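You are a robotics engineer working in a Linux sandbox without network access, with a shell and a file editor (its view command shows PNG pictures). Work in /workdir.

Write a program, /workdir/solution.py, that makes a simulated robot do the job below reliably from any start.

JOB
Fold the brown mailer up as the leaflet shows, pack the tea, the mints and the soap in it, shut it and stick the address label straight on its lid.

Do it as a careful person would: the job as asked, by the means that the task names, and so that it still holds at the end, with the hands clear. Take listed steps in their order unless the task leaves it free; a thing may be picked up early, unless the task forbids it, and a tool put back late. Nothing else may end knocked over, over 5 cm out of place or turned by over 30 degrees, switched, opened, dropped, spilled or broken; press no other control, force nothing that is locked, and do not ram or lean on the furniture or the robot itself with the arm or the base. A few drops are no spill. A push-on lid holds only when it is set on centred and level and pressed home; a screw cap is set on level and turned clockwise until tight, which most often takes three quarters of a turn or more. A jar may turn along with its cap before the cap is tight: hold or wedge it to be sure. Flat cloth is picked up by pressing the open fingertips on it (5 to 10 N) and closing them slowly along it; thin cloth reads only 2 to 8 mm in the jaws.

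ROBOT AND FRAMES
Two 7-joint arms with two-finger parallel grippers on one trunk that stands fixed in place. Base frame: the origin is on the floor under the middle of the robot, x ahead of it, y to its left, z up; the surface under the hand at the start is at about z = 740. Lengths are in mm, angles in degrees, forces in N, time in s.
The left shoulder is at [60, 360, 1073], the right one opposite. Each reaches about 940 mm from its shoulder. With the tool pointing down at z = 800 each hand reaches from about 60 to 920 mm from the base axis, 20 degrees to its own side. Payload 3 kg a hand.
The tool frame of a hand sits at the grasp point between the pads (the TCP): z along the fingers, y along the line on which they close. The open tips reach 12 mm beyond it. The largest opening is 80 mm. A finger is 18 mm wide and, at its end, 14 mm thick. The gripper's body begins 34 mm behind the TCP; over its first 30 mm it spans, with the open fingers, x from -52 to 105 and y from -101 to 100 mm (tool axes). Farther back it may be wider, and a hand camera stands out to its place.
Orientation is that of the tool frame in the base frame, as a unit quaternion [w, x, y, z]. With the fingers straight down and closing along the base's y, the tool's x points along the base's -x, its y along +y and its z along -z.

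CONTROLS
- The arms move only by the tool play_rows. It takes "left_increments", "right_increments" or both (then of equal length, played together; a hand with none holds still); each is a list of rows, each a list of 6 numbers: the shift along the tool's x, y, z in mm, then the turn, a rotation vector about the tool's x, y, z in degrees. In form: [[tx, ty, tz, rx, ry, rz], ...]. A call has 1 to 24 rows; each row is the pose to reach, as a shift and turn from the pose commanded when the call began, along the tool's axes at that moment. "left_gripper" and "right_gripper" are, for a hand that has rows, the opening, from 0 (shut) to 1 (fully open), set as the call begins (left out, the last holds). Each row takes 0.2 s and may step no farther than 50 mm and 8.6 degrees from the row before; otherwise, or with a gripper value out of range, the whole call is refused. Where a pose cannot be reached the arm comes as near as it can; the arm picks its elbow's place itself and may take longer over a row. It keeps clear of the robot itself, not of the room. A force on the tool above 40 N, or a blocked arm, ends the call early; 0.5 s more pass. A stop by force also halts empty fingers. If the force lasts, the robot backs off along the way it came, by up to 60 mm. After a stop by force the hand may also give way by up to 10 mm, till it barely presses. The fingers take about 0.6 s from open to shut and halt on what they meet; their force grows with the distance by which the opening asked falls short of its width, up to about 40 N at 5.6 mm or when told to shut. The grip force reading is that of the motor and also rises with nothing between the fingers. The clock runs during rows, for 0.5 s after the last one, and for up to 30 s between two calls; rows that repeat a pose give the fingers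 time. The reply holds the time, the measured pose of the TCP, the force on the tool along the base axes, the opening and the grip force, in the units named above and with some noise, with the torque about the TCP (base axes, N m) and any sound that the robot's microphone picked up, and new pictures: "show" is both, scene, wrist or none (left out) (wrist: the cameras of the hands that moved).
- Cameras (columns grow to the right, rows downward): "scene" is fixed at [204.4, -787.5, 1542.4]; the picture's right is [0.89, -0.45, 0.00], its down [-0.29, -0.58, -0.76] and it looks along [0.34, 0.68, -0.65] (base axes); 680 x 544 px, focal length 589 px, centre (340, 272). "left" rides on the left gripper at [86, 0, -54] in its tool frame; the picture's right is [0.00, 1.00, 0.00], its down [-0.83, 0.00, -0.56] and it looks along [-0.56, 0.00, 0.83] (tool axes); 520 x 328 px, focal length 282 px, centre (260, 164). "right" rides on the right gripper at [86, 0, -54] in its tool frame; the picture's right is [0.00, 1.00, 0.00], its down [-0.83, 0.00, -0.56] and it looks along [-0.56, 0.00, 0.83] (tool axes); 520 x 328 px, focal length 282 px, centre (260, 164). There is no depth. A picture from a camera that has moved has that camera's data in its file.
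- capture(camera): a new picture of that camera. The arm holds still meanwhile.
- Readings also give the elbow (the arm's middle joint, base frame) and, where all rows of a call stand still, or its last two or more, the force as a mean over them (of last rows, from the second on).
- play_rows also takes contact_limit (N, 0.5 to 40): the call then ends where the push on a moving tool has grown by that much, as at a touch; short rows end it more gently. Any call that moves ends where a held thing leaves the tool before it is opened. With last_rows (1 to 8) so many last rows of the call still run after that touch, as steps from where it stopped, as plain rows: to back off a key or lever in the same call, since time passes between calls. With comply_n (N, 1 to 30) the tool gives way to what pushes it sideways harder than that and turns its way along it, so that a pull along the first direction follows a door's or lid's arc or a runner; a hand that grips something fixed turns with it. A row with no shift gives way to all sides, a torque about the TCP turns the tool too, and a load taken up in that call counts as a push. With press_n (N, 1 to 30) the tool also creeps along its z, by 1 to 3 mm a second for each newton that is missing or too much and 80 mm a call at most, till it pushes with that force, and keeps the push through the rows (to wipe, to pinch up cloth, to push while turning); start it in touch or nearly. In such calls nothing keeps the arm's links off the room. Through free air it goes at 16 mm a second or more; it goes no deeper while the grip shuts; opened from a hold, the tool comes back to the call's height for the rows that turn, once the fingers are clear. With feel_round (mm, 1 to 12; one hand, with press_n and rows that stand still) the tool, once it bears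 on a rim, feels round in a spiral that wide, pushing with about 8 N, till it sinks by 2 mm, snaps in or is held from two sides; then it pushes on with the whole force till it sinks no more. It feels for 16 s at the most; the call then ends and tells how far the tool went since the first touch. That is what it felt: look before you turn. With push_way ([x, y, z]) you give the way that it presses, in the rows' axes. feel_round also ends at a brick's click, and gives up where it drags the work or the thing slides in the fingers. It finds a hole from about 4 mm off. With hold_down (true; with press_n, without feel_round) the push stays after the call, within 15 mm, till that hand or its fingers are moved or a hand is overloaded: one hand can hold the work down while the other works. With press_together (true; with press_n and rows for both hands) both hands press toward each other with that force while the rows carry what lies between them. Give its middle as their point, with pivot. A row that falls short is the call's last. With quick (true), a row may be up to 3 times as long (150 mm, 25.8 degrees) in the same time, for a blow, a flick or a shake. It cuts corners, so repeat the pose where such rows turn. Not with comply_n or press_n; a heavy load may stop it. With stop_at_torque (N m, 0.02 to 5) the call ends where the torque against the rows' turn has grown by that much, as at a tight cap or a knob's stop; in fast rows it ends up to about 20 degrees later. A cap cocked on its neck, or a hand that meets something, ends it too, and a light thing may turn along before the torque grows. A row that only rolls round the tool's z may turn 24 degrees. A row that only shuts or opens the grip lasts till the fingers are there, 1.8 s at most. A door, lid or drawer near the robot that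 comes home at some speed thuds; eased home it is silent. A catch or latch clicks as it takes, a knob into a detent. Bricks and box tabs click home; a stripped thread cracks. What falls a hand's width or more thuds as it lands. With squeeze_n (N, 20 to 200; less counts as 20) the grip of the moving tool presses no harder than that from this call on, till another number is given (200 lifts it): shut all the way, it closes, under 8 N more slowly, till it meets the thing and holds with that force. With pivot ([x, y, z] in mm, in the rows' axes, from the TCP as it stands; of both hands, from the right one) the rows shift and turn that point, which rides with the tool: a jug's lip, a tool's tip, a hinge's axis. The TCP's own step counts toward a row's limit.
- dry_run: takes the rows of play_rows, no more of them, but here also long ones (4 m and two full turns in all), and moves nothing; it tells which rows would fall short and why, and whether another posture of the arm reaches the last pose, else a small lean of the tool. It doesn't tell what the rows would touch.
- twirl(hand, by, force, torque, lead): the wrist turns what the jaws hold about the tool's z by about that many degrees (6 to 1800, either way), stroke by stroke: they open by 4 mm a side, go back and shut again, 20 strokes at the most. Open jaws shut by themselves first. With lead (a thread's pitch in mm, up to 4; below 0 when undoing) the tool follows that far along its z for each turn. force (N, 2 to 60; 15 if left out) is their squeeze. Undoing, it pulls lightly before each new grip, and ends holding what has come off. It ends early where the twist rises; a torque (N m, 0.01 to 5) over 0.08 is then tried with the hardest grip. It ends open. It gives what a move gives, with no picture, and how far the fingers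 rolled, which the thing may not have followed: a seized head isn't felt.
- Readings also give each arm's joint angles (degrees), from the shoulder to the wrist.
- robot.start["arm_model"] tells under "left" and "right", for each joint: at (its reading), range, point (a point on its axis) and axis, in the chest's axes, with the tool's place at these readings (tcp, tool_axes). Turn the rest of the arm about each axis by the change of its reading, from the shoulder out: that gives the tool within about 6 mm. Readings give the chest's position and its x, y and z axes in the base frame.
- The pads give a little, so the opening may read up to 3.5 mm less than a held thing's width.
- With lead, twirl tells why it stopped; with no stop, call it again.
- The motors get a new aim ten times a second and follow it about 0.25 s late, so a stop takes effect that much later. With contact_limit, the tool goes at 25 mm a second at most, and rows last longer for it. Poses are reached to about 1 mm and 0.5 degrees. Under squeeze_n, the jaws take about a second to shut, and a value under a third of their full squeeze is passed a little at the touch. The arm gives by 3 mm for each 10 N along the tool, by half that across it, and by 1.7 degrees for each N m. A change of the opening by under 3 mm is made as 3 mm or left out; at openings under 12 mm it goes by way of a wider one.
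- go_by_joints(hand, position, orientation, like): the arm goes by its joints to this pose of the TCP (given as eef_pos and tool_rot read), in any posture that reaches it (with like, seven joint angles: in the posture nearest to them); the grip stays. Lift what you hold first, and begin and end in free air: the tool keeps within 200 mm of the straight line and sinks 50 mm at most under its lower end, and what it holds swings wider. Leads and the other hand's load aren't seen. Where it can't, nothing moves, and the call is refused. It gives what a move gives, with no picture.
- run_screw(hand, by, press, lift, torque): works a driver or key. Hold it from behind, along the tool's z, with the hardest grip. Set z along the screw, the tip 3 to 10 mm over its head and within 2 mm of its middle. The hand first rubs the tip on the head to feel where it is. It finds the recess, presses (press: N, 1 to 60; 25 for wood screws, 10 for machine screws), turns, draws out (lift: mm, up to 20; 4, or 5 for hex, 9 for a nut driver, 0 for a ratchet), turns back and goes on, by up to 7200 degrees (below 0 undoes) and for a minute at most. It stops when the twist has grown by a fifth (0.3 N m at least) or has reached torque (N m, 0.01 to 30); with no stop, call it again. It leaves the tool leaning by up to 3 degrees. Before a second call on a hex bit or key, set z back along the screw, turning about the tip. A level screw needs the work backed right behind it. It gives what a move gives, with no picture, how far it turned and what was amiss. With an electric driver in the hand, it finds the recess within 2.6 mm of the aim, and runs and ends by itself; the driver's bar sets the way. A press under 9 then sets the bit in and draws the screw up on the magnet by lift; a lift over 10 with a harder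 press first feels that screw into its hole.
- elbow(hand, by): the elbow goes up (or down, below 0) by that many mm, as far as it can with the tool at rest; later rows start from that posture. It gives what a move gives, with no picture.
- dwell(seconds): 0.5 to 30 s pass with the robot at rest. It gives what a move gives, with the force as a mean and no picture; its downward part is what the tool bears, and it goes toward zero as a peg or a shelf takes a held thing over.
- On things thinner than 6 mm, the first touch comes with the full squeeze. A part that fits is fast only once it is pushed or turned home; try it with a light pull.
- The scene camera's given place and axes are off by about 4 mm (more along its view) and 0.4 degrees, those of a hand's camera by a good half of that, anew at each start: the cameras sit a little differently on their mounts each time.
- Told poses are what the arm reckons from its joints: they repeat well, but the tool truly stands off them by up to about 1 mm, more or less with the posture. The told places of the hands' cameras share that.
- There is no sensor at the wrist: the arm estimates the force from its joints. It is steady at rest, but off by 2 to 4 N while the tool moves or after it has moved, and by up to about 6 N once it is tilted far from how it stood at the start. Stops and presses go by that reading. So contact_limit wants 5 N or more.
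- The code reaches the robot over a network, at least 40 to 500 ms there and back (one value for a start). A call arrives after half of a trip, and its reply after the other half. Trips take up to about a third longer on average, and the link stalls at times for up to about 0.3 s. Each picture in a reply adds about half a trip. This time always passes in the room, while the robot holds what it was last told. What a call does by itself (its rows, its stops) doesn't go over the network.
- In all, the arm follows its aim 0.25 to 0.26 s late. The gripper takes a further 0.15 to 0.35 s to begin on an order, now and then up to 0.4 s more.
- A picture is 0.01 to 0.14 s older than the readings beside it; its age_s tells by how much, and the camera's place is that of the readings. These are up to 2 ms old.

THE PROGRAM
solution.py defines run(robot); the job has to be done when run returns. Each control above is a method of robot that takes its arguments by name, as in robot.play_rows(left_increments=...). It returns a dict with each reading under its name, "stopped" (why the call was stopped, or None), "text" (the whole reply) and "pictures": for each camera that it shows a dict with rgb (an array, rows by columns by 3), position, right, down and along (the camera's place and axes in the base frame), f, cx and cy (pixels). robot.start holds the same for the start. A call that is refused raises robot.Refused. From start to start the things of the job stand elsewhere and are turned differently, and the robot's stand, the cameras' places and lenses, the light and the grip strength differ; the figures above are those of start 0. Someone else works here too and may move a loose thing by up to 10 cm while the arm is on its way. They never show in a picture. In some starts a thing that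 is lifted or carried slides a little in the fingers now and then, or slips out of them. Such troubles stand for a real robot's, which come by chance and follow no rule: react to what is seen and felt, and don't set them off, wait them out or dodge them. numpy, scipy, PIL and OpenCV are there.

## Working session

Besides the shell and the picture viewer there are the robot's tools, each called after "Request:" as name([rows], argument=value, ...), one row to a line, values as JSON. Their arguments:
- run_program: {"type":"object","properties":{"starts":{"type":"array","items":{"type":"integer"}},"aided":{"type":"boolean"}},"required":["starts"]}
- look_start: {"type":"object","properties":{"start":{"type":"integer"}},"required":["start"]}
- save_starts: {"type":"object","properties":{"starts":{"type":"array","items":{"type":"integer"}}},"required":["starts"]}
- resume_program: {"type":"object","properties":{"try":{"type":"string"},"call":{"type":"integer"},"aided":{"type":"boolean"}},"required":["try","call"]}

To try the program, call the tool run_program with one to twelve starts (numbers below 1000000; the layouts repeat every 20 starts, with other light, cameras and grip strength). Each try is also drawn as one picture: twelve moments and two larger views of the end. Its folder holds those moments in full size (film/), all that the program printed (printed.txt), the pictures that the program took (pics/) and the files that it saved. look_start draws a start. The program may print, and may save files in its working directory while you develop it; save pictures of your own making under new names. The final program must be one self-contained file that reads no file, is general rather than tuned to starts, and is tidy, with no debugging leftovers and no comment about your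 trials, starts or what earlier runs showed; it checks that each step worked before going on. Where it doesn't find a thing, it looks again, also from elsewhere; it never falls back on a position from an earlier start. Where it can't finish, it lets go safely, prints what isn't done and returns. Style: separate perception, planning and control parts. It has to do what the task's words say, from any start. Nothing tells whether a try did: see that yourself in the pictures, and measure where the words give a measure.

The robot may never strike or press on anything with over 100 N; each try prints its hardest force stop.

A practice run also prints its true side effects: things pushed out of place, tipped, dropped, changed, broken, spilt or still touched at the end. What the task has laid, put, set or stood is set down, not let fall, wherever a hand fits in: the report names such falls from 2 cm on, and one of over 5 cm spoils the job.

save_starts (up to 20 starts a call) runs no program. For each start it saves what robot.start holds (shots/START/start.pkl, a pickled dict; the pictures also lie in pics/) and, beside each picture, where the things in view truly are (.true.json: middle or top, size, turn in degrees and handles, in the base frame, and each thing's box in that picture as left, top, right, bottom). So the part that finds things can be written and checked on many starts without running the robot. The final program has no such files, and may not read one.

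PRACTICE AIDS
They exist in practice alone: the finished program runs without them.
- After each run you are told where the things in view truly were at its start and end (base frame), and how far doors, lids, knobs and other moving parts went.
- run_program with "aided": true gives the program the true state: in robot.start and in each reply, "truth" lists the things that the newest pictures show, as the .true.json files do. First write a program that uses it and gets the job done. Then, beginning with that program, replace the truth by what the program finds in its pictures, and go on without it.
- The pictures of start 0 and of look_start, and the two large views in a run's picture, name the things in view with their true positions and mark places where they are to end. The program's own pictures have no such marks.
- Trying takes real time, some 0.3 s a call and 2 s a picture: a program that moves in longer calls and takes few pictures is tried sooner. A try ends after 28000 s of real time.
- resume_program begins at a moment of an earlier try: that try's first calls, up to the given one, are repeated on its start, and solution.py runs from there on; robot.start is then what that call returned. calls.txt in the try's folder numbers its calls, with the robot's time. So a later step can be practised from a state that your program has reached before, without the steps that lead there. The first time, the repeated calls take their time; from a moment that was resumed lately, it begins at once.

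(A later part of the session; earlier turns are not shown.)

```bash
cd /workdir && cat src/50_moves.py
```

```text
# ======================================================================================
# Planning: the hands' paths
#
# They are given in the frame of the thing that is worked on, for the mailer's side at +x and
# its end at +y; a Leg mirrors them to the others.
# ======================================================================================

TIP, FINGER_HALF, FINGER_THICK = 12.2, 8.8, 14.2
DOWN = np.diag([-1.0, 1, -1])
MAILER = Mailer(mailer_parts())
SQUARE = 88.0
EAR_SPOT = vec(EAR_HINGE + 46, -HALF_DEPTH - 43, MID)
EAR_PAD = vec(0, 0, 3.6)
SIDE_LEAN, SIDE_OPENING = 66, 45
STRADDLE = 56
LID_TOP = 66.5
LABEL_PLACE = pose((19, 0, 0))
LABEL_LEAN, PICK_LEANS = 55, (55, 45, 35)
# Where the things go in the box: x, the hand's roll, the height of its fingertips.
SLOTS = {'tea': (-49, -12, 17), 'mints': (52, 12, 14), 'soap': (2.5, 0, 26)}
ITEM_LEAN, ITEM_DEPTH, ITEM_HOVER = 12, 13, 110


def facing(direction, lean=0):
    """Fingers down with the camera toward the direction; a lean swings the fingertips that way."""
    return rot_z(direction + 180) @ rot_y(lean) @ DOWN


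def hand_at(point, axes, spot=(0, 0, TIP)):
    """The pose that brings a spot of the hand to the point."""
    return pose(point - axes @ spot, axes)


def pressing(point, direction, lean):
    """The lowest edge of the leaning fingertips on the point."""
    return hand_at(point, facing(direction, lean), (-math.copysign(FINGER_HALF, lean), 0, TIP))


def from_above(hand_pose, height):
    return [raised(hand_pose, height), hand_pose]


def on_its_back(back, front):
    return MAILER.like(angles={**dict.fromkeys(EARS, 90), 'back': back, 'front': front}, lies_on='back').local_frames()


# ---- Ears and wings: the outer pad of the open hand takes the flap over to lie flat, and it springs back to upright.

def at_flap(hinge, y, angle, radius, roll, lift=0):
    c, s = cos_sin(angle)
    point = (hinge + radius * c + MID * s, y, radius * s + MID - MID * c + lift)
    return hand_at(point, rot_y(roll) @ facing(90), (0, 40, TIP))


def at_ear(angle, beyond, roll=2.5, lift=0):
    return at_flap(EAR_HINGE, 92, angle, EAR_LENGTH + beyond, roll, lift)


def at_wing(angle, beyond, roll, lift=0):
    return at_flap(WING_HINGE, 195, angle, WING_LENGTH + beyond, roll, lift)


def ear_lift(beyond, lift):
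    """The pad, pressed against the flat ear's edge, takes it up by friction."""
    return [at_ear(angle, beyond, np.interp(angle, (10, 45), (2.5, 30)), lift)
            for angle in (0, 1, 2, 4, 6, 8, *range(10, 56, 3))]


def flap_over(at, last_roll, last_lift):
    """The finger goes under a flap that stands a little up, takes it over, and lets it come back."""
    over = [at(angle, *from_table([(8, -5, 25, 0), (30, -8, 35, 0), (50, -10, 35, 0), (110, -10, last_roll, 0),
                                   (150, -10 + last_lift, last_roll, 0),
                                   (176, -10 + 1.7 * last_lift, last_roll, last_lift)], angle))
            for angle in (11, 16, 22, *range(30, 159, 8), 164, 168, 170, 172, 173.5, 175)]
    return [at(7.5, 1, 25), at(7.5, -4, 25)] + over + [at(angle, -10, last_roll) for angle in range(164, 69, -12)]


BASE_HOLD = pressing((-52, -3, CARD), -90, -25)
EAR_START = at_ear(0, 6)
EAR_RELEASE = [at_ear(55, 9, 30), at_ear(40, 9, 30), at_ear(25, 9, 28), at_ear(8, 9, 25)]
EAR_OVER = flap_over(at_ear, 3, 0)
WING_START = at_wing(7.5, 12, 25)
WING_LIFT = [at_wing(7.5, -4, 25)] + [at_wing(angle, *from_table([(8, -5, 30, 8), (25, -7, 30, 26), (45, -10, 30, 26)], angle))
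                                      for angle in range(8, 61, 6)]
WING_RELEASE = [at_wing(56, 14, 30, 26), at_wing(35, 14, 30, 20), at_wing(8, 14, 25)]
WING_OVER = flap_over(at_wing, 18, 3)
RIDGE_HOLD = pressing((-40, HALF_DEPTH + 12, 126.3), -90, -20)
RIDGE_TILT = [turned_about(vec(0, 60, 0), rot_x(angle)) @ RIDGE_HOLD for angle in range(10)]


# ---- Front and back wall: a hand on a front ear swings the base up till the mailer lies on its back.

def ear_pinch(back, front, lean, spot=EAR_SPOT):
    return hand_at(moved(on_its_back(back, front)['ear', 1, -1], spot), facing(-90, lean), EAR_PAD)


def swing(folds, least=(0, 0)):
    """The pinching hand by the sum of the two walls' angles, with walls that already stand at the least angles."""
    table = [(0, 0, 0, 0), (25, 25, 0, -5), (50, 50, 0, -10), (80, 75, 5, -12), (96, 80, 16, -12), (140, 85, 55, 30),
             (2 * SQUARE, SQUARE, SQUARE, 65)]
    walls = [np.maximum(from_table(table, fold)[:2], least) for fold in folds]
    return [ear_pinch(back, front, from_table(table, back + front)[2]) for back, front in walls]


def swing_held(least):
    return swing([0, *range(1, 16, 2), *range(18, 51, 4), *range(54, 97, 3)], least)


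def swing_free(least):
    return [raised(hand_pose, -4) for hand_pose in swing(range(100, 177, 4), least)]


def swing_leave(pinch):
    return [backed(pinch, 60), pose((70, 60, 110)) @ pinch]


BACK_HOLD = pressing((-30, 105, CARD), -90, 46)
BACK_LEAVE = [pose(shift) @ BACK_HOLD for shift in ((0, 10, 15), (0, 50, 50), (-60, 80, 100))]
ROOF_HOLD = hand_at(moved(on_its_back(SQUARE, SQUARE)['front'], (-25, -HALF_DEPTH - 26.5, 0)),
                    rot_x(180 - 2 * SQUARE) @ facing(180, -20), (FINGER_HALF, 0, TIP))


# ---- Side walls: the inner finger swings the wall round and rolls its lining in; then the jaws squeeze both.

def at_side(out, along, height, lean):
    return hand_at((SIDE_HINGE + out, HALF_DEPTH + along, height), facing(-90, lean),
                   (0, (SIDE_OPENING + FINGER_THICK) / 2, TIP))


def side_fold():
    def swinging(angle, height=96, lean=0):
        c, s = cos_sin(angle)
        off = MID + FINGER_HALF * c + FINGER_THICK / 2 * s
        return at_side(116 * c + off * s, 116 * s - off * c - height * cos_sin(SQUARE)[0], height, lean)

    def rolling(angle):
        c, s = cos_sin(angle)
        radius, off = 52 - angle / 18, MID + FINGER_THICK / 2 * c + 3.7 * s
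        return at_side(off * c - (radius + 2) * s, 63 + (5 + off) * s + radius * c, 62, SIDE_LEAN)

    upright = ((84, 96, 10), (86, 96, 30), (88, 96, 50), (89, 90, SIDE_LEAN), (90, 62, SIDE_LEAN))
    return ([swinging(angle) for angle in range(0, 81, 8)] + [swinging(*row) for row in upright]
            + [rolling(angle) for angle in range(0, 91, 9)]
            + [at_side(3 - SIDE_OPENING - FINGER_THICK / 2, along, 62, SIDE_LEAN) for along in (66, 60, 54, 48, 42, 39)])


def over_side(opening, twist=0, along=39, height=62):
    """The jaws on both sides of a side wall, the outer pad on it."""
    out = MID + 17 * max(0, cos_sin(twist)[1])
    return hand_at((SIDE_HINGE + out, HALF_DEPTH + along, height), rot_z(twist) @ facing(-90, SIDE_LEAN),
                   (0, -opening / 2, TIP))


def flat_width(twist):
    """What the twisted jaws read once the lining lies flat."""
    return 9.3 + 0.33 * max(abs(twist) - 4, 0)


def twisted(twist):
    return over_side(flat_width(twist) + 1, twist)


SIDE_START = at_side(116, -26, 96, 0)
SIDE_FOLD = side_fold()
SIDE_SQUEEZE = [(33, over_side(34)), (23, over_side(24, 4))]
TWISTS = (-12, 20)
SIDE_LEAVE = [over_side(24), backed(over_side(24), 45), raised(backed(over_side(24), 55), 70)]
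WALL_PINCH = over_side(9.7, along=48, height=95)
BACK_CREASE = vec(0, HALF_DEPTH, MID)
UPRIGHT_SHIFT = 110
UPRIGHTING = [raised(WALL_PINCH, 15)] + [
    pose((0, UPRIGHT_SHIFT * angle / 90, lift)) @ turned_about(BACK_CREASE, rot_x(angle)) @ WALL_PINCH
    for angle, lift in [(angle, 25) for angle in range(10, 91, 10)] + [(90, 6)]]
UPRIGHT_PINCH = turned_about(BACK_CREASE, rot_x(90)) @ WALL_PINCH


# ---- Sliding the mailer: (hand's pose, opening) for the ways to hold it; with no opening the hand presses on it.

def holds(mailer):
    frames = mailer.local_frames()
    locked = [side for side in SIDES if mailer.locked(side)]
    if mailer.shut:
        return [(pressing((0, 0, LID_TOP), direction, -25), None) for direction in (0, 90, 180, 270)]
    if locked and mailer.lies_on == 'base':
        return [(hand_at((side * 100, -38, 50), facing(-90, -20)), 36) for side in locked]
    if locked:
        return [(hand_at((side * 96, 95, 105), facing(direction)), 80) for side in locked for direction in (0, 180)]
    pinches = [(hand_at(moved(frames[ear], EAR_SPOT * (ear[1], -ear[2], 1)), facing(direction), EAR_PAD), 50)
               for ear in EARS if mailer.stands(ear) and frames[ear][1, 1] > 0.98 for direction in (90, -90)]
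    return pinches or [(pressing((0, 90, CARD), direction, -25), None) for direction in (0, 90, 180, 270)]


# ---- Packing.

def item_grasp(name):
    return hand_at((0, 0, ITEM_SIZES[name][2] - ITEM_DEPTH), facing(180, -ITEM_LEAN))


def item_way_in(name):
    x, roll, height = SLOTS[name]
    release = hand_at((x, -8, height), rot_y(-roll) @ facing(-90, -ITEM_LEAN))
    return [pose((0, -50, 170)) @ release, backed(release, 70), backed(release, 10), release]


# ---- Shutting: a pinch on the tuck bends it and the lid; then the open hand straddles both and leads the tuck in.

def on_tuck(lid, tuck, radius, off=0):
    """A point of the tuck, with the lid bent forward from upright and the tuck from the lid."""
    (c, s), (c2, s2) = cos_sin(lid), cos_sin(lid + tuck)
    return vec(0, HALF_DEPTH - LID_LENGTH * s - radius * s2 + off * c2, MID + WALL_HEIGHT + LID_LENGTH * c + radius * c2 + off * s2)


def on_lid(lid, radius, off):
    c, s = cos_sin(lid)
    return vec(0, HALF_DEPTH - radius * s + off * c, MID + WALL_HEIGHT + radius * c + off * s)


def tuck_pinch(lid, tuck, sink):
    return pose(on_tuck(lid, tuck, 50) - (0, 0, sink), rot_x(lid + tuck) @ facing(0))


def straddling(lid, tuck):
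    """The front pad on the tuck, the rear finger just over the lid."""
    point = on_tuck(lid, tuck, 41, MID)
    under = 4 - (point - on_lid(lid, 0, 0)) @ vec(0, *cos_sin(lid))
    tilt = max(lid - 90 + math.degrees(math.asin(min(under / STRADDLE, 1))), 0)
    return hand_at(point, rot_x(tilt) @ facing(0), (0, STRADDLE / 2, TIP))


def lid_press(lid, radius, tilt, sink):
    return hand_at(on_lid(lid, radius, MID - sink), rot_x(tilt) @ facing(0), (0, -STRADDLE / 2, TIP))


BACKSTOP = hand_at((0, 63, 60), facing(-90, 72), (FINGER_HALF, 0, TIP))
BACKSTOP_WAY = [pose((0, 40, 120)) @ BACKSTOP, pose((0, 15, 0)) @ BACKSTOP, BACKSTOP]
TUCK_BEND = ([tuck_pinch(min(6, tuck / 5), tuck, min(3, tuck / 3)) for tuck in range(0, 93, 4)]
             + [tuck_pinch(lid, np.interp(lid, (6, 16, 50), (88, 72, 38)), 3) for lid in range(6, 51, 2)]
             + [tuck_pinch(lid, *from_table([(22, 46, 0), (46, 42, 3)], lid)) for lid in range(46, 21, -4)])
TUCK_IN = [straddling(*row) for row in ((22, 43), (26, 55), (31, 67), (37, 79), (43, 90), (50, 100), (56, 108),
                                        (60, 112), (63, 112), (66, 111))]
LID_DOWN = [lid_press(*row) for row in ((67, 70, 26, 2), (69, 73, 16, 3), (71, 76, 0, 4), (75, 78, -5, 5),
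                                        (80, 79, -5, 5), (85, 80, -5, 5), (90, 80, -5, 5))]


# ---- The label: it hangs from its near end, is laid far end first, and is pressed on along its length.

def label_hold(x, y, height, lean=LABEL_LEAN):
    return hand_at((x, y, height), rot_x(lean) @ facing(180))


def label_pick(lean):
    """In the feeder's frame, as the next."""
    return [label_hold(0, y - LABEL_AHEAD, height, lean) for y, height in ((-75, 160), (-60, 80), (-29, 80))]


def label_peel(lean):
    return [label_hold(0, y - LABEL_AHEAD, height, lean) for y, height in ((-26, 90), (-20, 105), (-10, 125), (-10, 200))]


def label_laying():
    """From the spot under the middle of the label's place, as the rest."""
    return [label_hold(0, -14, 220), label_hold(0, -14, 125)] + [
        label_hold(0, LABEL_SIZE[1] / 2 - math.sqrt((73.2 + over / 30) ** 2 - over ** 2), LID_TOP + over)
        for over in (49, 44, 38, 32, 26, 20)]


def label_press(y):
    return pressing((0, y, LID_TOP), 90, -20)


LABEL_PRESS_WAY = [pose((0, 40, 140)) @ label_press(20), label_press(20)]
```

```bash
cd /workdir && cat src/75_bench.py
```

```text
# What a hand carries, how far that reaches from it, and the way along which it was taken up.
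Load = namedtuple('Load', 'what hand reach way')


class Hand:
    """A hand at a planned leg. It is given poses as the leg was, and takes them where the thing now is."""

    def __init__(self, bench, post, frame=None):
        self.bench, self.arms, self.post, self.name, self.frame = bench, bench.arms, post, post.hand, frame

    @property
    def before(self):
        return (self.bench.mailer.frame if self.frame is None else self.frame) @ self.post.before

    @property
    def aim(self):
        return np.linalg.inv(self.before) @ self.arms.aims[self.name] @ np.linalg.inv(self.post.after)

    @property
    def give(self):
        return self.arms.give(self.name) @ self.before[:3, :3]

    @property
    def opening(self):
        return self.arms.opening(self.name)

    def arrive(self):
        self.bench.travel(self.name, self.post.joints)

    def follow(self, poses, opening=None, **options):
        self.arms.follow(self.name, list(self.before @ np.array(poses) @ self.post.after), opening, **options)

    def grip(self, opening, **options):
        self.follow([self.aim] * 4, opening, **options)

    def touch(self, contact, opening=80, looking=True):
        """Comes down on a spot of the mailer, after a last look at whether it is still there."""
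        self.arrive()
        self.follow([raised(contact, 25)], opening, step=30)
        if looking:
            self.bench.confirm(OTHER[self.name])
        self.follow([raised(contact, 6)], step=10)
        self.follow([raised(contact, -1)], step=1.5)

    def pinch(self, grasp, opening, **options):
        """Goes over an edge of the mailer along the fingers, after a last look at whether it is still there, and grips it."""
        self.arrive()
        self.follow([backed(grasp, 45)], opening, step=30)
        self.bench.confirm(OTHER[self.name])
        self.follow([grasp], step=15)
        self.grip(0, **options)

    def press(self, force, poses=None, hold=True):
        """Presses down with this force, on the spot or along the poses; with hold, till the hand is moved."""
        self.follow(poses or [self.aim] * 6, step=6, turn=2, press_n=force, hold_down=hold)

    def rise(self, height):
        self.follow([raised(self.aim, height)])


class Bench:
    """What is known of the table, and the means to look at it, get about over it and arrange it."""

    # Where the right hand looks round from; the left one mirrors it.
    LOOKOUTS = [pose((480, -200, 1030), facing(-110)), pose((340, -280, 1150), facing(170)), pose((640, -230, 1100), facing(-10))]

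    def __init__(self, robot):
        self.arms, self.eyes = Arms(robot), Eyes(robot)
        self.room = Room(CELLS[..., 0] >= 0, CELLS[..., 0] < 0)
        self.mailer = MAILER
        self.shapes, self.unsure = [], []
        self.load = None
        self.label_taken = self.label_stuck = False

    def free_hands(self):
        return [hand for hand in HANDS if not (self.load and self.load.hand.name == hand)]

    # ---- Getting about.

    def travel(self, hand, joints):
        hanging = 0 if hand in self.free_hands() else self.load.reach
        points = np.zeros((0, 3)) if self.mailer.place is None else moved(self.mailer.frame, self.mailer.outline_points(30))
        way = way_between(hand, self.arms.joints(hand), joints, self.arms.joints(OTHER[hand]), self.room, points, hanging)
        if way is None:
            raise Setback(f'no clear way for the {hand} arm')
        for posture in way:
            self.arms.swing_to(hand, posture)

    def park(self, *hands):
        for hand in hands or (self.arms.last_moved, OTHER[self.arms.last_moved]):
            if abs(self.arms.joints(hand) - PARKED).max() > 8:
                self.travel(hand, PARKED)

    def stand_back(self):
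        hands = self.arms.last_moved, OTHER[self.arms.last_moved]
        self.check_load()
        for hand in hands:
            with contextlib.suppress(Setback):
                self.arms.withdraw(hand, hand in self.free_hands())
        for hand in hands * 2:
            with contextlib.suppress(Setback):
                self.park(hand)

    # ---- Looking.

    def views(self, *hands):
        return [self.eyes.view(hand).confine(self.room) for hand in hands or HANDS]

    def views_all_round(self):
        views = []
        self.park()
        for hand in HANDS:
            for lookout in self.LOOKOUTS:
                postures = postures_at(lookout[None], 10)[1]
                self.travel(hand, postures[abs(postures - PARKED)[:, :6].max(1).argmin()])
                views += self.views(hand)
            self.park(hand)
            views += self.views(hand)
        return views

    def survey(self):
        """Reads the room, finds the things and corrects the cameras' mounts by the flat mailer's edges."""
        views = self.views_all_round()
        self.room = read_room(views)
        views = [view.confine(self.room) for view in views]
        fit = search(MAILER, views, 'card', self.room)
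        fit = fit and fit_edges(fit.thing, views, 'card', calibrate=True)
        if not trusted(fit):
            raise Setback('the mailer is not to be seen')
        self.mailer = fit.thing
        self.room.items = {name: refound(new_item(name), views, name, self.room) for name in ITEM_SIZES}
        self.room.feeder = refound(new_feeder(), views, 'white', self.room)
        if not all([self.room.feeder, *self.room.items.values()]):
            self.room.items, self.mailer = {}, MAILER
            raise Setback('not all of the things are to be seen')

    def expect(self, *hinges, shapes=()):
        """Names the hinges that the next look has to measure, and other shapes that the mailer may have by then."""
        self.unsure, self.shapes = list(hinges), list(shapes)

    def look(self):
        self.park()
        for look in (self.views, self.views_all_round):
            views = look()
            mailer = read_mailer([self.mailer, *self.shapes], views, self.room, self.unsure)
            if mailer:
                break
        else:
            raise Setback('the mailer is not to be made out')
        square = [flap for flap in FLAPS if mailer.stands(flap)] + ['lid', 'tuck'] * mailer.shut
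        self.mailer = mailer.like(angles=dict.fromkeys(square, 90))
        self.expect()
        self.follow_things(views)
        return views

    def follow_things(self, views):
        room = self.room
        for name, item in list(room.items.items()):
            if self.load and self.load.what == name:
                continue
            room.items[name] = refound(item, views, name, room) or item
            if self.mailer.boxed and lies_inside(name, self.mailer, views):
                del room.items[name]
        if not self.label_taken:
            room.feeder = refound(room.feeder, views, 'white', room) or room.feeder

    def confirm(self, hand):
        """Makes sure that the mailer is still where it was seen: with this hand's camera, if need be with both."""
        views = []
        for camera in (hand, OTHER[hand]):
            views += self.views(camera)
            fit = fit_edges(self.mailer, views, 'card')
            if trusted(fit) and distance_between(fit.thing.place, self.mailer.place) < 8:
                return
        if trusted(fit) or (fit.edges > 30 and fit.share < 0.6):
            raise Setback('the mailer has moved')

    # ---- Arranging.

    def prepare(self, *stages, needed=1, merit=GOOD):
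        """Makes so many of the stages (acts, shape) possible as are needed, if need be by sliding the mailer to a
        place that also suits the later ones. Gives what the first act works on, and its hands.
        """
        goal = None
        for _ in range(8):
            plan, *later = [best_plan(*stage, self.mailer.frame, self.room) for stage in stages[:needed]]
            if goal is None and not all(each and each.merit > merit for each in (plan, *later)):
                goal = Floor(self.mailer, self.room).best_for(stages, needed, self.room)
            slide = None
            if goal is not None and distance_between(goal, self.mailer.place) > (20 if plan else 4):
                slide = plan_slide(self.mailer, goal, self.room, self.free_hands())
            if not (slide or plan):
                break
            if not self.load and self.make_room(slide or plan):
                continue
            if not slide:
                return plan.act.subject, *[Hand(self, post) for post in plan.posts]
            self.slide(slide)
        raise Setback('no place found at which the arms can do the next step')

    def slide(self, plan):
        (path, opening), hand = plan.act.subject, Hand(self, plan.posts[0], self.mailer.frame)
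        if opening is None:
            hand.touch(path[0])
            hand.press(10, path, hold=False)
        else:
            hand.pinch(path[0], opening, squeeze_n=20)
            hand.follow(path, step=12, turn=3, carrying=True)
            hand.grip(opening, squeeze_n=200)
        self.mailer = self.mailer.like(place_of(self.mailer.frame @ path[-1] @ np.linalg.inv(path[0])))
        hand.follow([backed(path[-1], 110)], step=25)
        self.look()

    def make_room(self, plan):
        """Moves an item that is in the way of the plan, if there is one."""
        points, radii = points_passed(plan, self.mailer.frame)
        name = next((name for name, gap in self.room.items_near(points, radii).items() if gap < 12), None)
        if name is None:
            return False
        taken = np.vstack([points, moved(self.mailer.frame, self.mailer.outline_points())])
        frames = dict(enumerate(map(frame_of, free_places(name, taken, self.room))))
        self.pick(name, HANDS)
        plans = best_plans(grasp_acts(name, (self.load.hand.name,)), None, frames, self.room)
        spot = min(plans, key=lambda key: (plans[key].merit < GOOD, key), default=None)
        if spot is not None:
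            self.load = self.load._replace(hand=Hand(self, plans[spot].posts[0], frames[spot]))
            self.room.items[name] = new_item(name).like(place_of(frames[spot]))
        self.put_back()
        self.look()
        return True

    # ---- Carrying.

    def pick(self, name, hands):
        """Takes an item off the table with one of the hands."""
        grasp, width = item_grasp(name), ITEM_SIZES[name][1]
        for _ in range(4):
            item = self.room.items[name]
            plan = best_plan(grasp_acts(name, hands), None, item.frame, self.room)
            if not plan:
                raise Setback(f'the {name} is out of reach')
            hand = Hand(self, plan.posts[0], item.frame)
            self.park(OTHER[hand.name])
            hand.arrive()
            hand.follow([raised(grasp, 40)], width + 22, step=25)
            seen = refound(item, self.views(hand.name), name, self.room)
            if seen and distance_between(seen.place, item.place) < 8:
                break
            hand.rise(ITEM_HOVER)
            self.room.items[name] = (refound(item, self.views(), name, self.room)
                                     or refound(item, self.views_all_round(), name, self.room) or item)
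        else:
            raise Setback(f'the {name} is not to be found')
        hand.frame = seen.frame
        hand.follow([raised(grasp, 25), grasp], step=5, contact_limit=8)
        hand.grip(0, squeeze_n=20)
        if abs(hand.opening - width) > 5:
            raise Setback(f'the {name} is not in the jaws')
        self.load = Load(name, hand, 45, [grasp, raised(grasp, 10), raised(grasp, ITEM_HOVER)])
        hand.follow(self.load.way[2:], step=25, carrying=True)

    def check_load(self):
        """Tells whether a load is held, and forgets one that has slipped out."""
        if self.load and self.load.what in ITEM_SIZES and self.load.hand.opening < ITEM_SIZES[self.load.what][1] - 8:
            self.load = None
        return bool(self.load)

    def put(self, hand, way):
        """Sets the load down at the end of the way, or where it touches just before, and goes back along the way."""
        hand.follow(way[:-1], step=25, carrying=True)
        if not self.check_load():
            raise Setback('it has slipped out of the jaws')
        with contextlib.suppress(Setback):
            hand.follow(way[-1:], step=2, contact_limit=6)
        self.load = None
        hand.grip(hand.opening + 9, squeeze_n=200)
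        hand.follow(way[-2::-1], step=20)

    def put_back(self):
        self.load.hand.arrive()
        self.put(self.load.hand, self.load.way[::-1])
```

```bash
cd /workdir && cat src/80_job.py
```

```text
# ======================================================================================
# The job
# ======================================================================================

TRIES = 5


def wall_angles(mailer):
    return max(mailer.angle('back'), 0), max(mailer.angle('front'), 0)


def fold_ear(bench):
    """Bends one ear up for good."""
    mailer = bench.mailer
    flat = [ear for ear in EARS if not mailer.stands(ear)]
    ear, holder, worker = bench.prepare((ear_acts(*flat), mailer), *[(ear_acts(ear), mailer) for ear in flat],
                                        (swing_acts(), C_SHAPE), merit=GOOD if len(flat) < len(EARS) else BEARABLE)
    bench.expect(ear)
    holder.touch(BASE_HOLD)
    holder.press(25)
    worker.arrive()
    for _ in range(5):
        if bench.mailer.angle(ear) > 14:
            worker.follow(from_above(EAR_RELEASE[-1], 40), 80)
            break
        worker.follow([raised(EAR_START, 20), raised(EAR_START, 4)], 80, step=30)
        worker.follow([raised(EAR_START, -2)], step=1.5)
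        lift = worker.give[2] - 2.3
        worker.follow([at_ear(0, 6, lift=lift), at_ear(0, -2, lift=lift)], step=1.5)
        beyond = np.clip(worker.give[0] - 5.5, -8, 2)
        worker.follow([at_ear(0, beyond, lift=lift)], step=1.5)
        worker.follow(ear_lift(beyond, lift + 0.5))
        worker.follow(EAR_RELEASE)
        if best_angle(bench.mailer, bench.views(worker.name), ear) > 14:
            break
    else:
        raise Setback('the ear keeps slipping off the pad')
    worker.follow(EAR_OVER + [raised(EAR_OVER[-1], 100)])
    holder.rise(170)
    bench.mailer = bench.mailer.like(angles={ear: 90})
    bench.look()


def raise_walls(bench):
    """Swings the back and front wall up, so that the mailer lies on its back, and locks the first side."""
    least = wall_angles(bench.mailer)
    held, free = swing_held(least), swing_free(least)
    side, holder, swinger, roofer, worker = bench.prepare(
        (swing_acts(least), C_SHAPE), *[(side_acts(side), C_SHAPE) for side in SIDES])
    holder.touch(BACK_HOLD, 56)
    holder.press(22)
    bench.mailer = bench.mailer.like(lies_on='back')
    bench.expect('back', 'front')
    swinger.arrive()
    swinger.follow(from_above(held[0], 40), 50, step=20)
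    swinger.grip(0)
    if swinger.opening > 6:
        raise Setback('the ear is not in the jaws')
    swinger.follow(held)
    bench.mailer = bench.mailer.like(angles={'back': 80, 'front': 16})
    holder.follow(BACK_LEAVE, step=15)
    bench.park(holder.name)
    swinger.follow(free)
    bench.mailer = bench.mailer.like(angles={'back': 85, 'front': 83})
    square_walls(bench, swinger, side)
    roofer.touch(ROOF_HOLD, 36, looking=False)
    swinger.grip(24)
    roofer.press(24)
    swinger.follow(swing_leave(swinger.aim), step=30)
    bench.mailer = bench.mailer.like(angles=dict.fromkeys(('back', 'front'), SQUARE))
    lock_side(bench, side, roofer, worker)


def square_walls(bench, swinger, side):
    """Measures the walls that hang on the pinched ear, and brings them square."""
    fit = fit_edges(bench.mailer, bench.views(), 'card', ['back', 'front'])
    back, front = wall_angles(fit.thing)
    if not trusted(fit) or min(back, front) < 70:
        raise Setback('the walls have not come up')
    bench.mailer = fit.thing
    swinger.follow([pose(ear_pinch(SQUARE, SQUARE, 0)[:3, 3] - ear_pinch(back, front, 0)[:3, 3]) @ swinger.aim], step=2)


def lock_side(bench, side, holder, worker):
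    """Folds a side wall round the ears, rolls its lining in and squeezes it till its tabs click."""
    hinges = list(side_locked(side))
    bench.expect(*bench.unsure, *hinges)
    worker.arrive()
    worker.follow(from_above(SIDE_START, 30), SIDE_OPENING)
    worker.follow(SIDE_FOLD, step=20)
    for opening, hand_pose in SIDE_SQUEEZE:
        worker.follow([hand_pose], step=3, turn=3)
        worker.grip(opening)
    if any(click_tabs(bench, worker) for _ in range(4)):
        bench.mailer = bench.mailer.like(angles={**side_locked(side), 'back': 90, 'front': 90})
        bench.expect()
    worker.follow(SIDE_LEAVE[:1], 24, step=4, turn=4)
    worker.follow(SIDE_LEAVE[1:], step=20)
    holder.rise(90)
    bench.look()


def click_tabs(bench, worker):
    """Twisted one way, the jaws lift the lining's tabs over the base till it lies flat; the other way, they push them home."""
    clicks = bench.arms.clicks
    worker.follow([over_side(18, 6)], 19, step=3, turn=3)
    worker.grip(0)
    for twist in range(3, TWISTS[0] - 1, -3):
        worker.follow([twisted(twist)] * 2, step=3, turn=2)
        if worker.opening < flat_width(twist) + 1:
            break
    for twist in range(twist + 4, TWISTS[1] + 1, 3):
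        worker.follow([twisted(twist)], step=3, turn=2)
        if bench.arms.clicks > clicks:
            return True
    return False


def lock_second_side(bench):
    mailer = bench.mailer
    loose = [side for side in SIDES if not mailer.locked(side)]
    side, holder, worker = bench.prepare((side_acts(*loose), mailer), *[(wing_acts(side), mailer) for side in SIDES])
    holder.touch(RIDGE_HOLD)
    holder.press(22)
    lock_side(bench, side, holder, worker)


def fold_wing(bench):
    """Tips the box so that a finger gets under a wing of the lid, and bends the wing up for good."""
    mailer = bench.mailer
    flat = [side for side in SIDES if not mailer.stands(('wing', side))]
    side, holder, worker = bench.prepare((wing_acts(*flat), mailer), *[(wing_acts(side), mailer) for side in flat],
                                         (upright_acts(), mailer))
    bench.expect(('wing', side))
    holder.touch(RIDGE_HOLD)
    holder.press(22)
    worker.arrive()
    if bench.mailer.angle(('wing', side)) < 14:
        holder.press(20, RIDGE_TILT)
        worker.follow(from_above(WING_START, 20), 80)
        worker.follow(WING_LIFT, step=8)
        worker.follow(WING_RELEASE, step=20)
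        holder.press(24, RIDGE_TILT[::-1])
    worker.follow([raised(WING_START, 20), WING_START], 80)
    worker.follow(WING_OVER, step=12)
    worker.rise(130)
    holder.rise(90)
    bench.mailer = bench.mailer.like(angles={('wing', side): 90})
    bench.look()


def set_upright(bench):
    mailer = bench.mailer
    _, hand = bench.prepare((upright_acts(), mailer))
    hand.frame = bench.mailer.frame
    hand.pinch(WALL_PINCH, 36)
    if not 4 < hand.opening < 15:
        raise Setback('the side wall is not in the jaws')
    bench.expect(shapes=[bench.mailer])
    bench.mailer = bench.mailer.like(place_of(hand.frame @ pose((0, UPRIGHT_SHIFT, 0))), lies_on='base')
    hand.follow(UPRIGHTING, step=30, carrying=True)
    hand.follow([raised(UPRIGHTING[-1], -8)], step=2)
    hand.grip(36)
    hand.follow([backed(hand.aim, 70)], step=30)
    bench.look()


def closing_stages(bench):
    shut = bench.mailer.like(angles={'lid': 90, 'tuck': 90})
    picks = [bench.load.what] if bench.label_taken else label_picks(bench.room)
    return (shut_acts(), bench.mailer), (label_acts(picks), shut)


def pack_item(bench):
    """Lays one item in the box. Sliding would shift them, so the empty box is first put where it can also be shut."""
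    room = bench.room
    if not bench.load:
        hands = {name: [hand for hand in HANDS if best_plan(grasp_acts(name, (hand,)), None, item.frame, room)]
                 for name, item in room.items.items()}
        packing = [(release_acts(name, hands[name]), bench.mailer) for name in hands]
        if len(packing) == len(ITEM_SIZES):
            shutting, labelling = closing_stages(bench)
            bench.prepare(shutting, *packing, labelling, needed=2 + len(packing))
        name, hand = bench.prepare(*packing, merit=BEARABLE)
        bench.pick(name, (hand.name,))
    name, hand = bench.prepare((release_acts(bench.load.what, (bench.load.hand.name,)), bench.mailer), merit=BEARABLE)
    way = item_way_in(name)
    hand.arrive()
    hand.follow(way[1:2], step=25, carrying=True)
    bench.confirm(OTHER[hand.name])
    bench.put(hand, way[1:])
    hand.follow(way[:1], step=30)
    if lies_inside(name, bench.mailer, bench.views(hand.name)):
        del room.items[name]
    bench.look()


def shut_lid(bench):
    """Bends the tuck and the lid forward, leads the tuck in behind the front wall and presses the lid home."""
    _, backstop, worker = bench.prepare(*closing_stages(bench), merit=BEARABLE)
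    backstop.arrive()
    backstop.follow(BACKSTOP_WAY[:2], 80, step=30)
    bench.confirm(worker.name)
    bench.expect('lid', 'tuck')
    backstop.follow([BACKSTOP], step=4)
    worker.arrive()
    if bench.mailer.angle('tuck') < 25:
        worker.follow(from_above(TUCK_BEND[0], 40), 40, step=15)
        worker.grip(0)
        worker.follow(TUCK_BEND)
        worker.grip(40)
        worker.follow([backed(TUCK_BEND[-1], 45)])
    worker.follow([backed(TUCK_IN[0], 70), backed(TUCK_IN[0], 25)], STRADDLE)
    worker.follow(TUCK_IN + LID_DOWN, step=5, turn=3)
    worker.follow([raised(LID_DOWN[-1], 70)], step=10)
    bench.mailer = bench.mailer.like(angles={'lid': 90, 'tuck': 90})
    backstop.follow(BACKSTOP_WAY[1::-1], step=30)
    bench.look()


def take_label(bench):
    """Peels the label off its feeder by its free end."""
    pick, *_ = bench.prepare(closing_stages(bench)[1], merit=BEARABLE + 2)
    room, lean = bench.room, pick.act.subject
    hand = Hand(bench, pick.posts[0], room.feeder.frame)
    hand.arrive()
    hand.follow([raised(label_pick(lean)[1], 30)], 30, step=25)
    seen = refound(room.feeder, bench.views(), 'white', room)
    if seen and distance_between(seen.place, room.feeder.place) > 8:
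        raise Setback('the label has moved')
    hand.frame = (seen or room.feeder).frame
    hand.follow(label_pick(lean)[1:], step=8)
    hand.grip(0)
    hand.follow(label_peel(lean), step=6)
    bench.load, bench.label_taken = Load(pick, hand, 70, label_pick(lean)[2:] + label_peel(lean)), True
    bench.park()
    if label_shows(room.feeder, bench.views()):
        bench.load, bench.label_taken = None, False
        raise Setback('the label has stayed on its feeder')


def stick_label(bench):
    """Lays the label on the lid and presses it on from end to end."""
    if not bench.load:
        raise Setback('the label is lost')
    _, layer, presser = bench.prepare(closing_stages(bench)[1], merit=BEARABLE)
    laying = label_laying()
    layer.arrive()
    layer.follow([raised(laying[1], 15)], step=25)
    bench.confirm(presser.name)
    layer.follow(laying[1:], step=4)
    presser.touch(label_press(20), 25, looking=False)
    presser.press(10)
    bench.load = None
    layer.grip(12)
    layer.follow([pose((0, -25, 0)) @ laying[-1]], step=3)
    layer.follow([pose((0, -60, 150)) @ laying[-1]])
    bench.park(layer.name)
    for y in (0, -18, -36, 36):
        presser.rise(12)
        presser.follow([raised(label_press(y), 8), label_press(y)], step=10)
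        presser.press(10, hold=False)
    presser.rise(140)
    views = bench.look()
    bench.label_stuck = label_shows(new_label(LID_TOP).like(place_of(bench.mailer.frame @ LABEL_PLACE)), views)


def steps_left(bench):
    """What is not yet done, in order, as (words, step)."""
    mailer, items = bench.mailer, bench.room.items
    ears = sum(not mailer.stands(ear) for ear in EARS)
    sides = sum(not mailer.locked(side) for side in SIDES)
    wings = sum(not mailer.stands(('wing', side)) for side in SIDES)
    steps = [('find the things', Bench.survey, mailer.place is None),
             (f'fold {ears} of the ears', fold_ear, ears),
             ('raise the walls', raise_walls, sides == 2),
             ('lock the second side wall', lock_second_side, sides),
             (f'fold {wings} of the wings', fold_wing, wings),
             ('set the box upright', set_upright, not mailer.boxed),
             ('pack the ' + ', '.join(items or ITEM_SIZES), pack_item, items or mailer.place is None),
             ('shut the lid', shut_lid, not mailer.shut),
             ('take the label', take_label, not bench.label_taken),
             ('stick the label on', stick_label, not bench.label_stuck)]
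    return [(words, step) for words, step, due in steps if due]


def do_job(bench):
    tries = Counter()
    while steps_left(bench):
        words, step = steps_left(bench)[0]
        tries[words] += 1
        if tries[words] > TRIES:
            break
        try:
            step(bench)
        except Setback as setback:
            print(f'{words}: {setback}')
            bench.stand_back()
            with contextlib.suppress(Setback):
                if bench.mailer.place is not None:
                    bench.look()
    with contextlib.suppress(Setback):
        if bench.check_load():
            bench.put_back()
    bench.stand_back()
    for words, _ in steps_left(bench):
        print('not done:', words)


def run(robot):
    do_job(Bench(robot))
```

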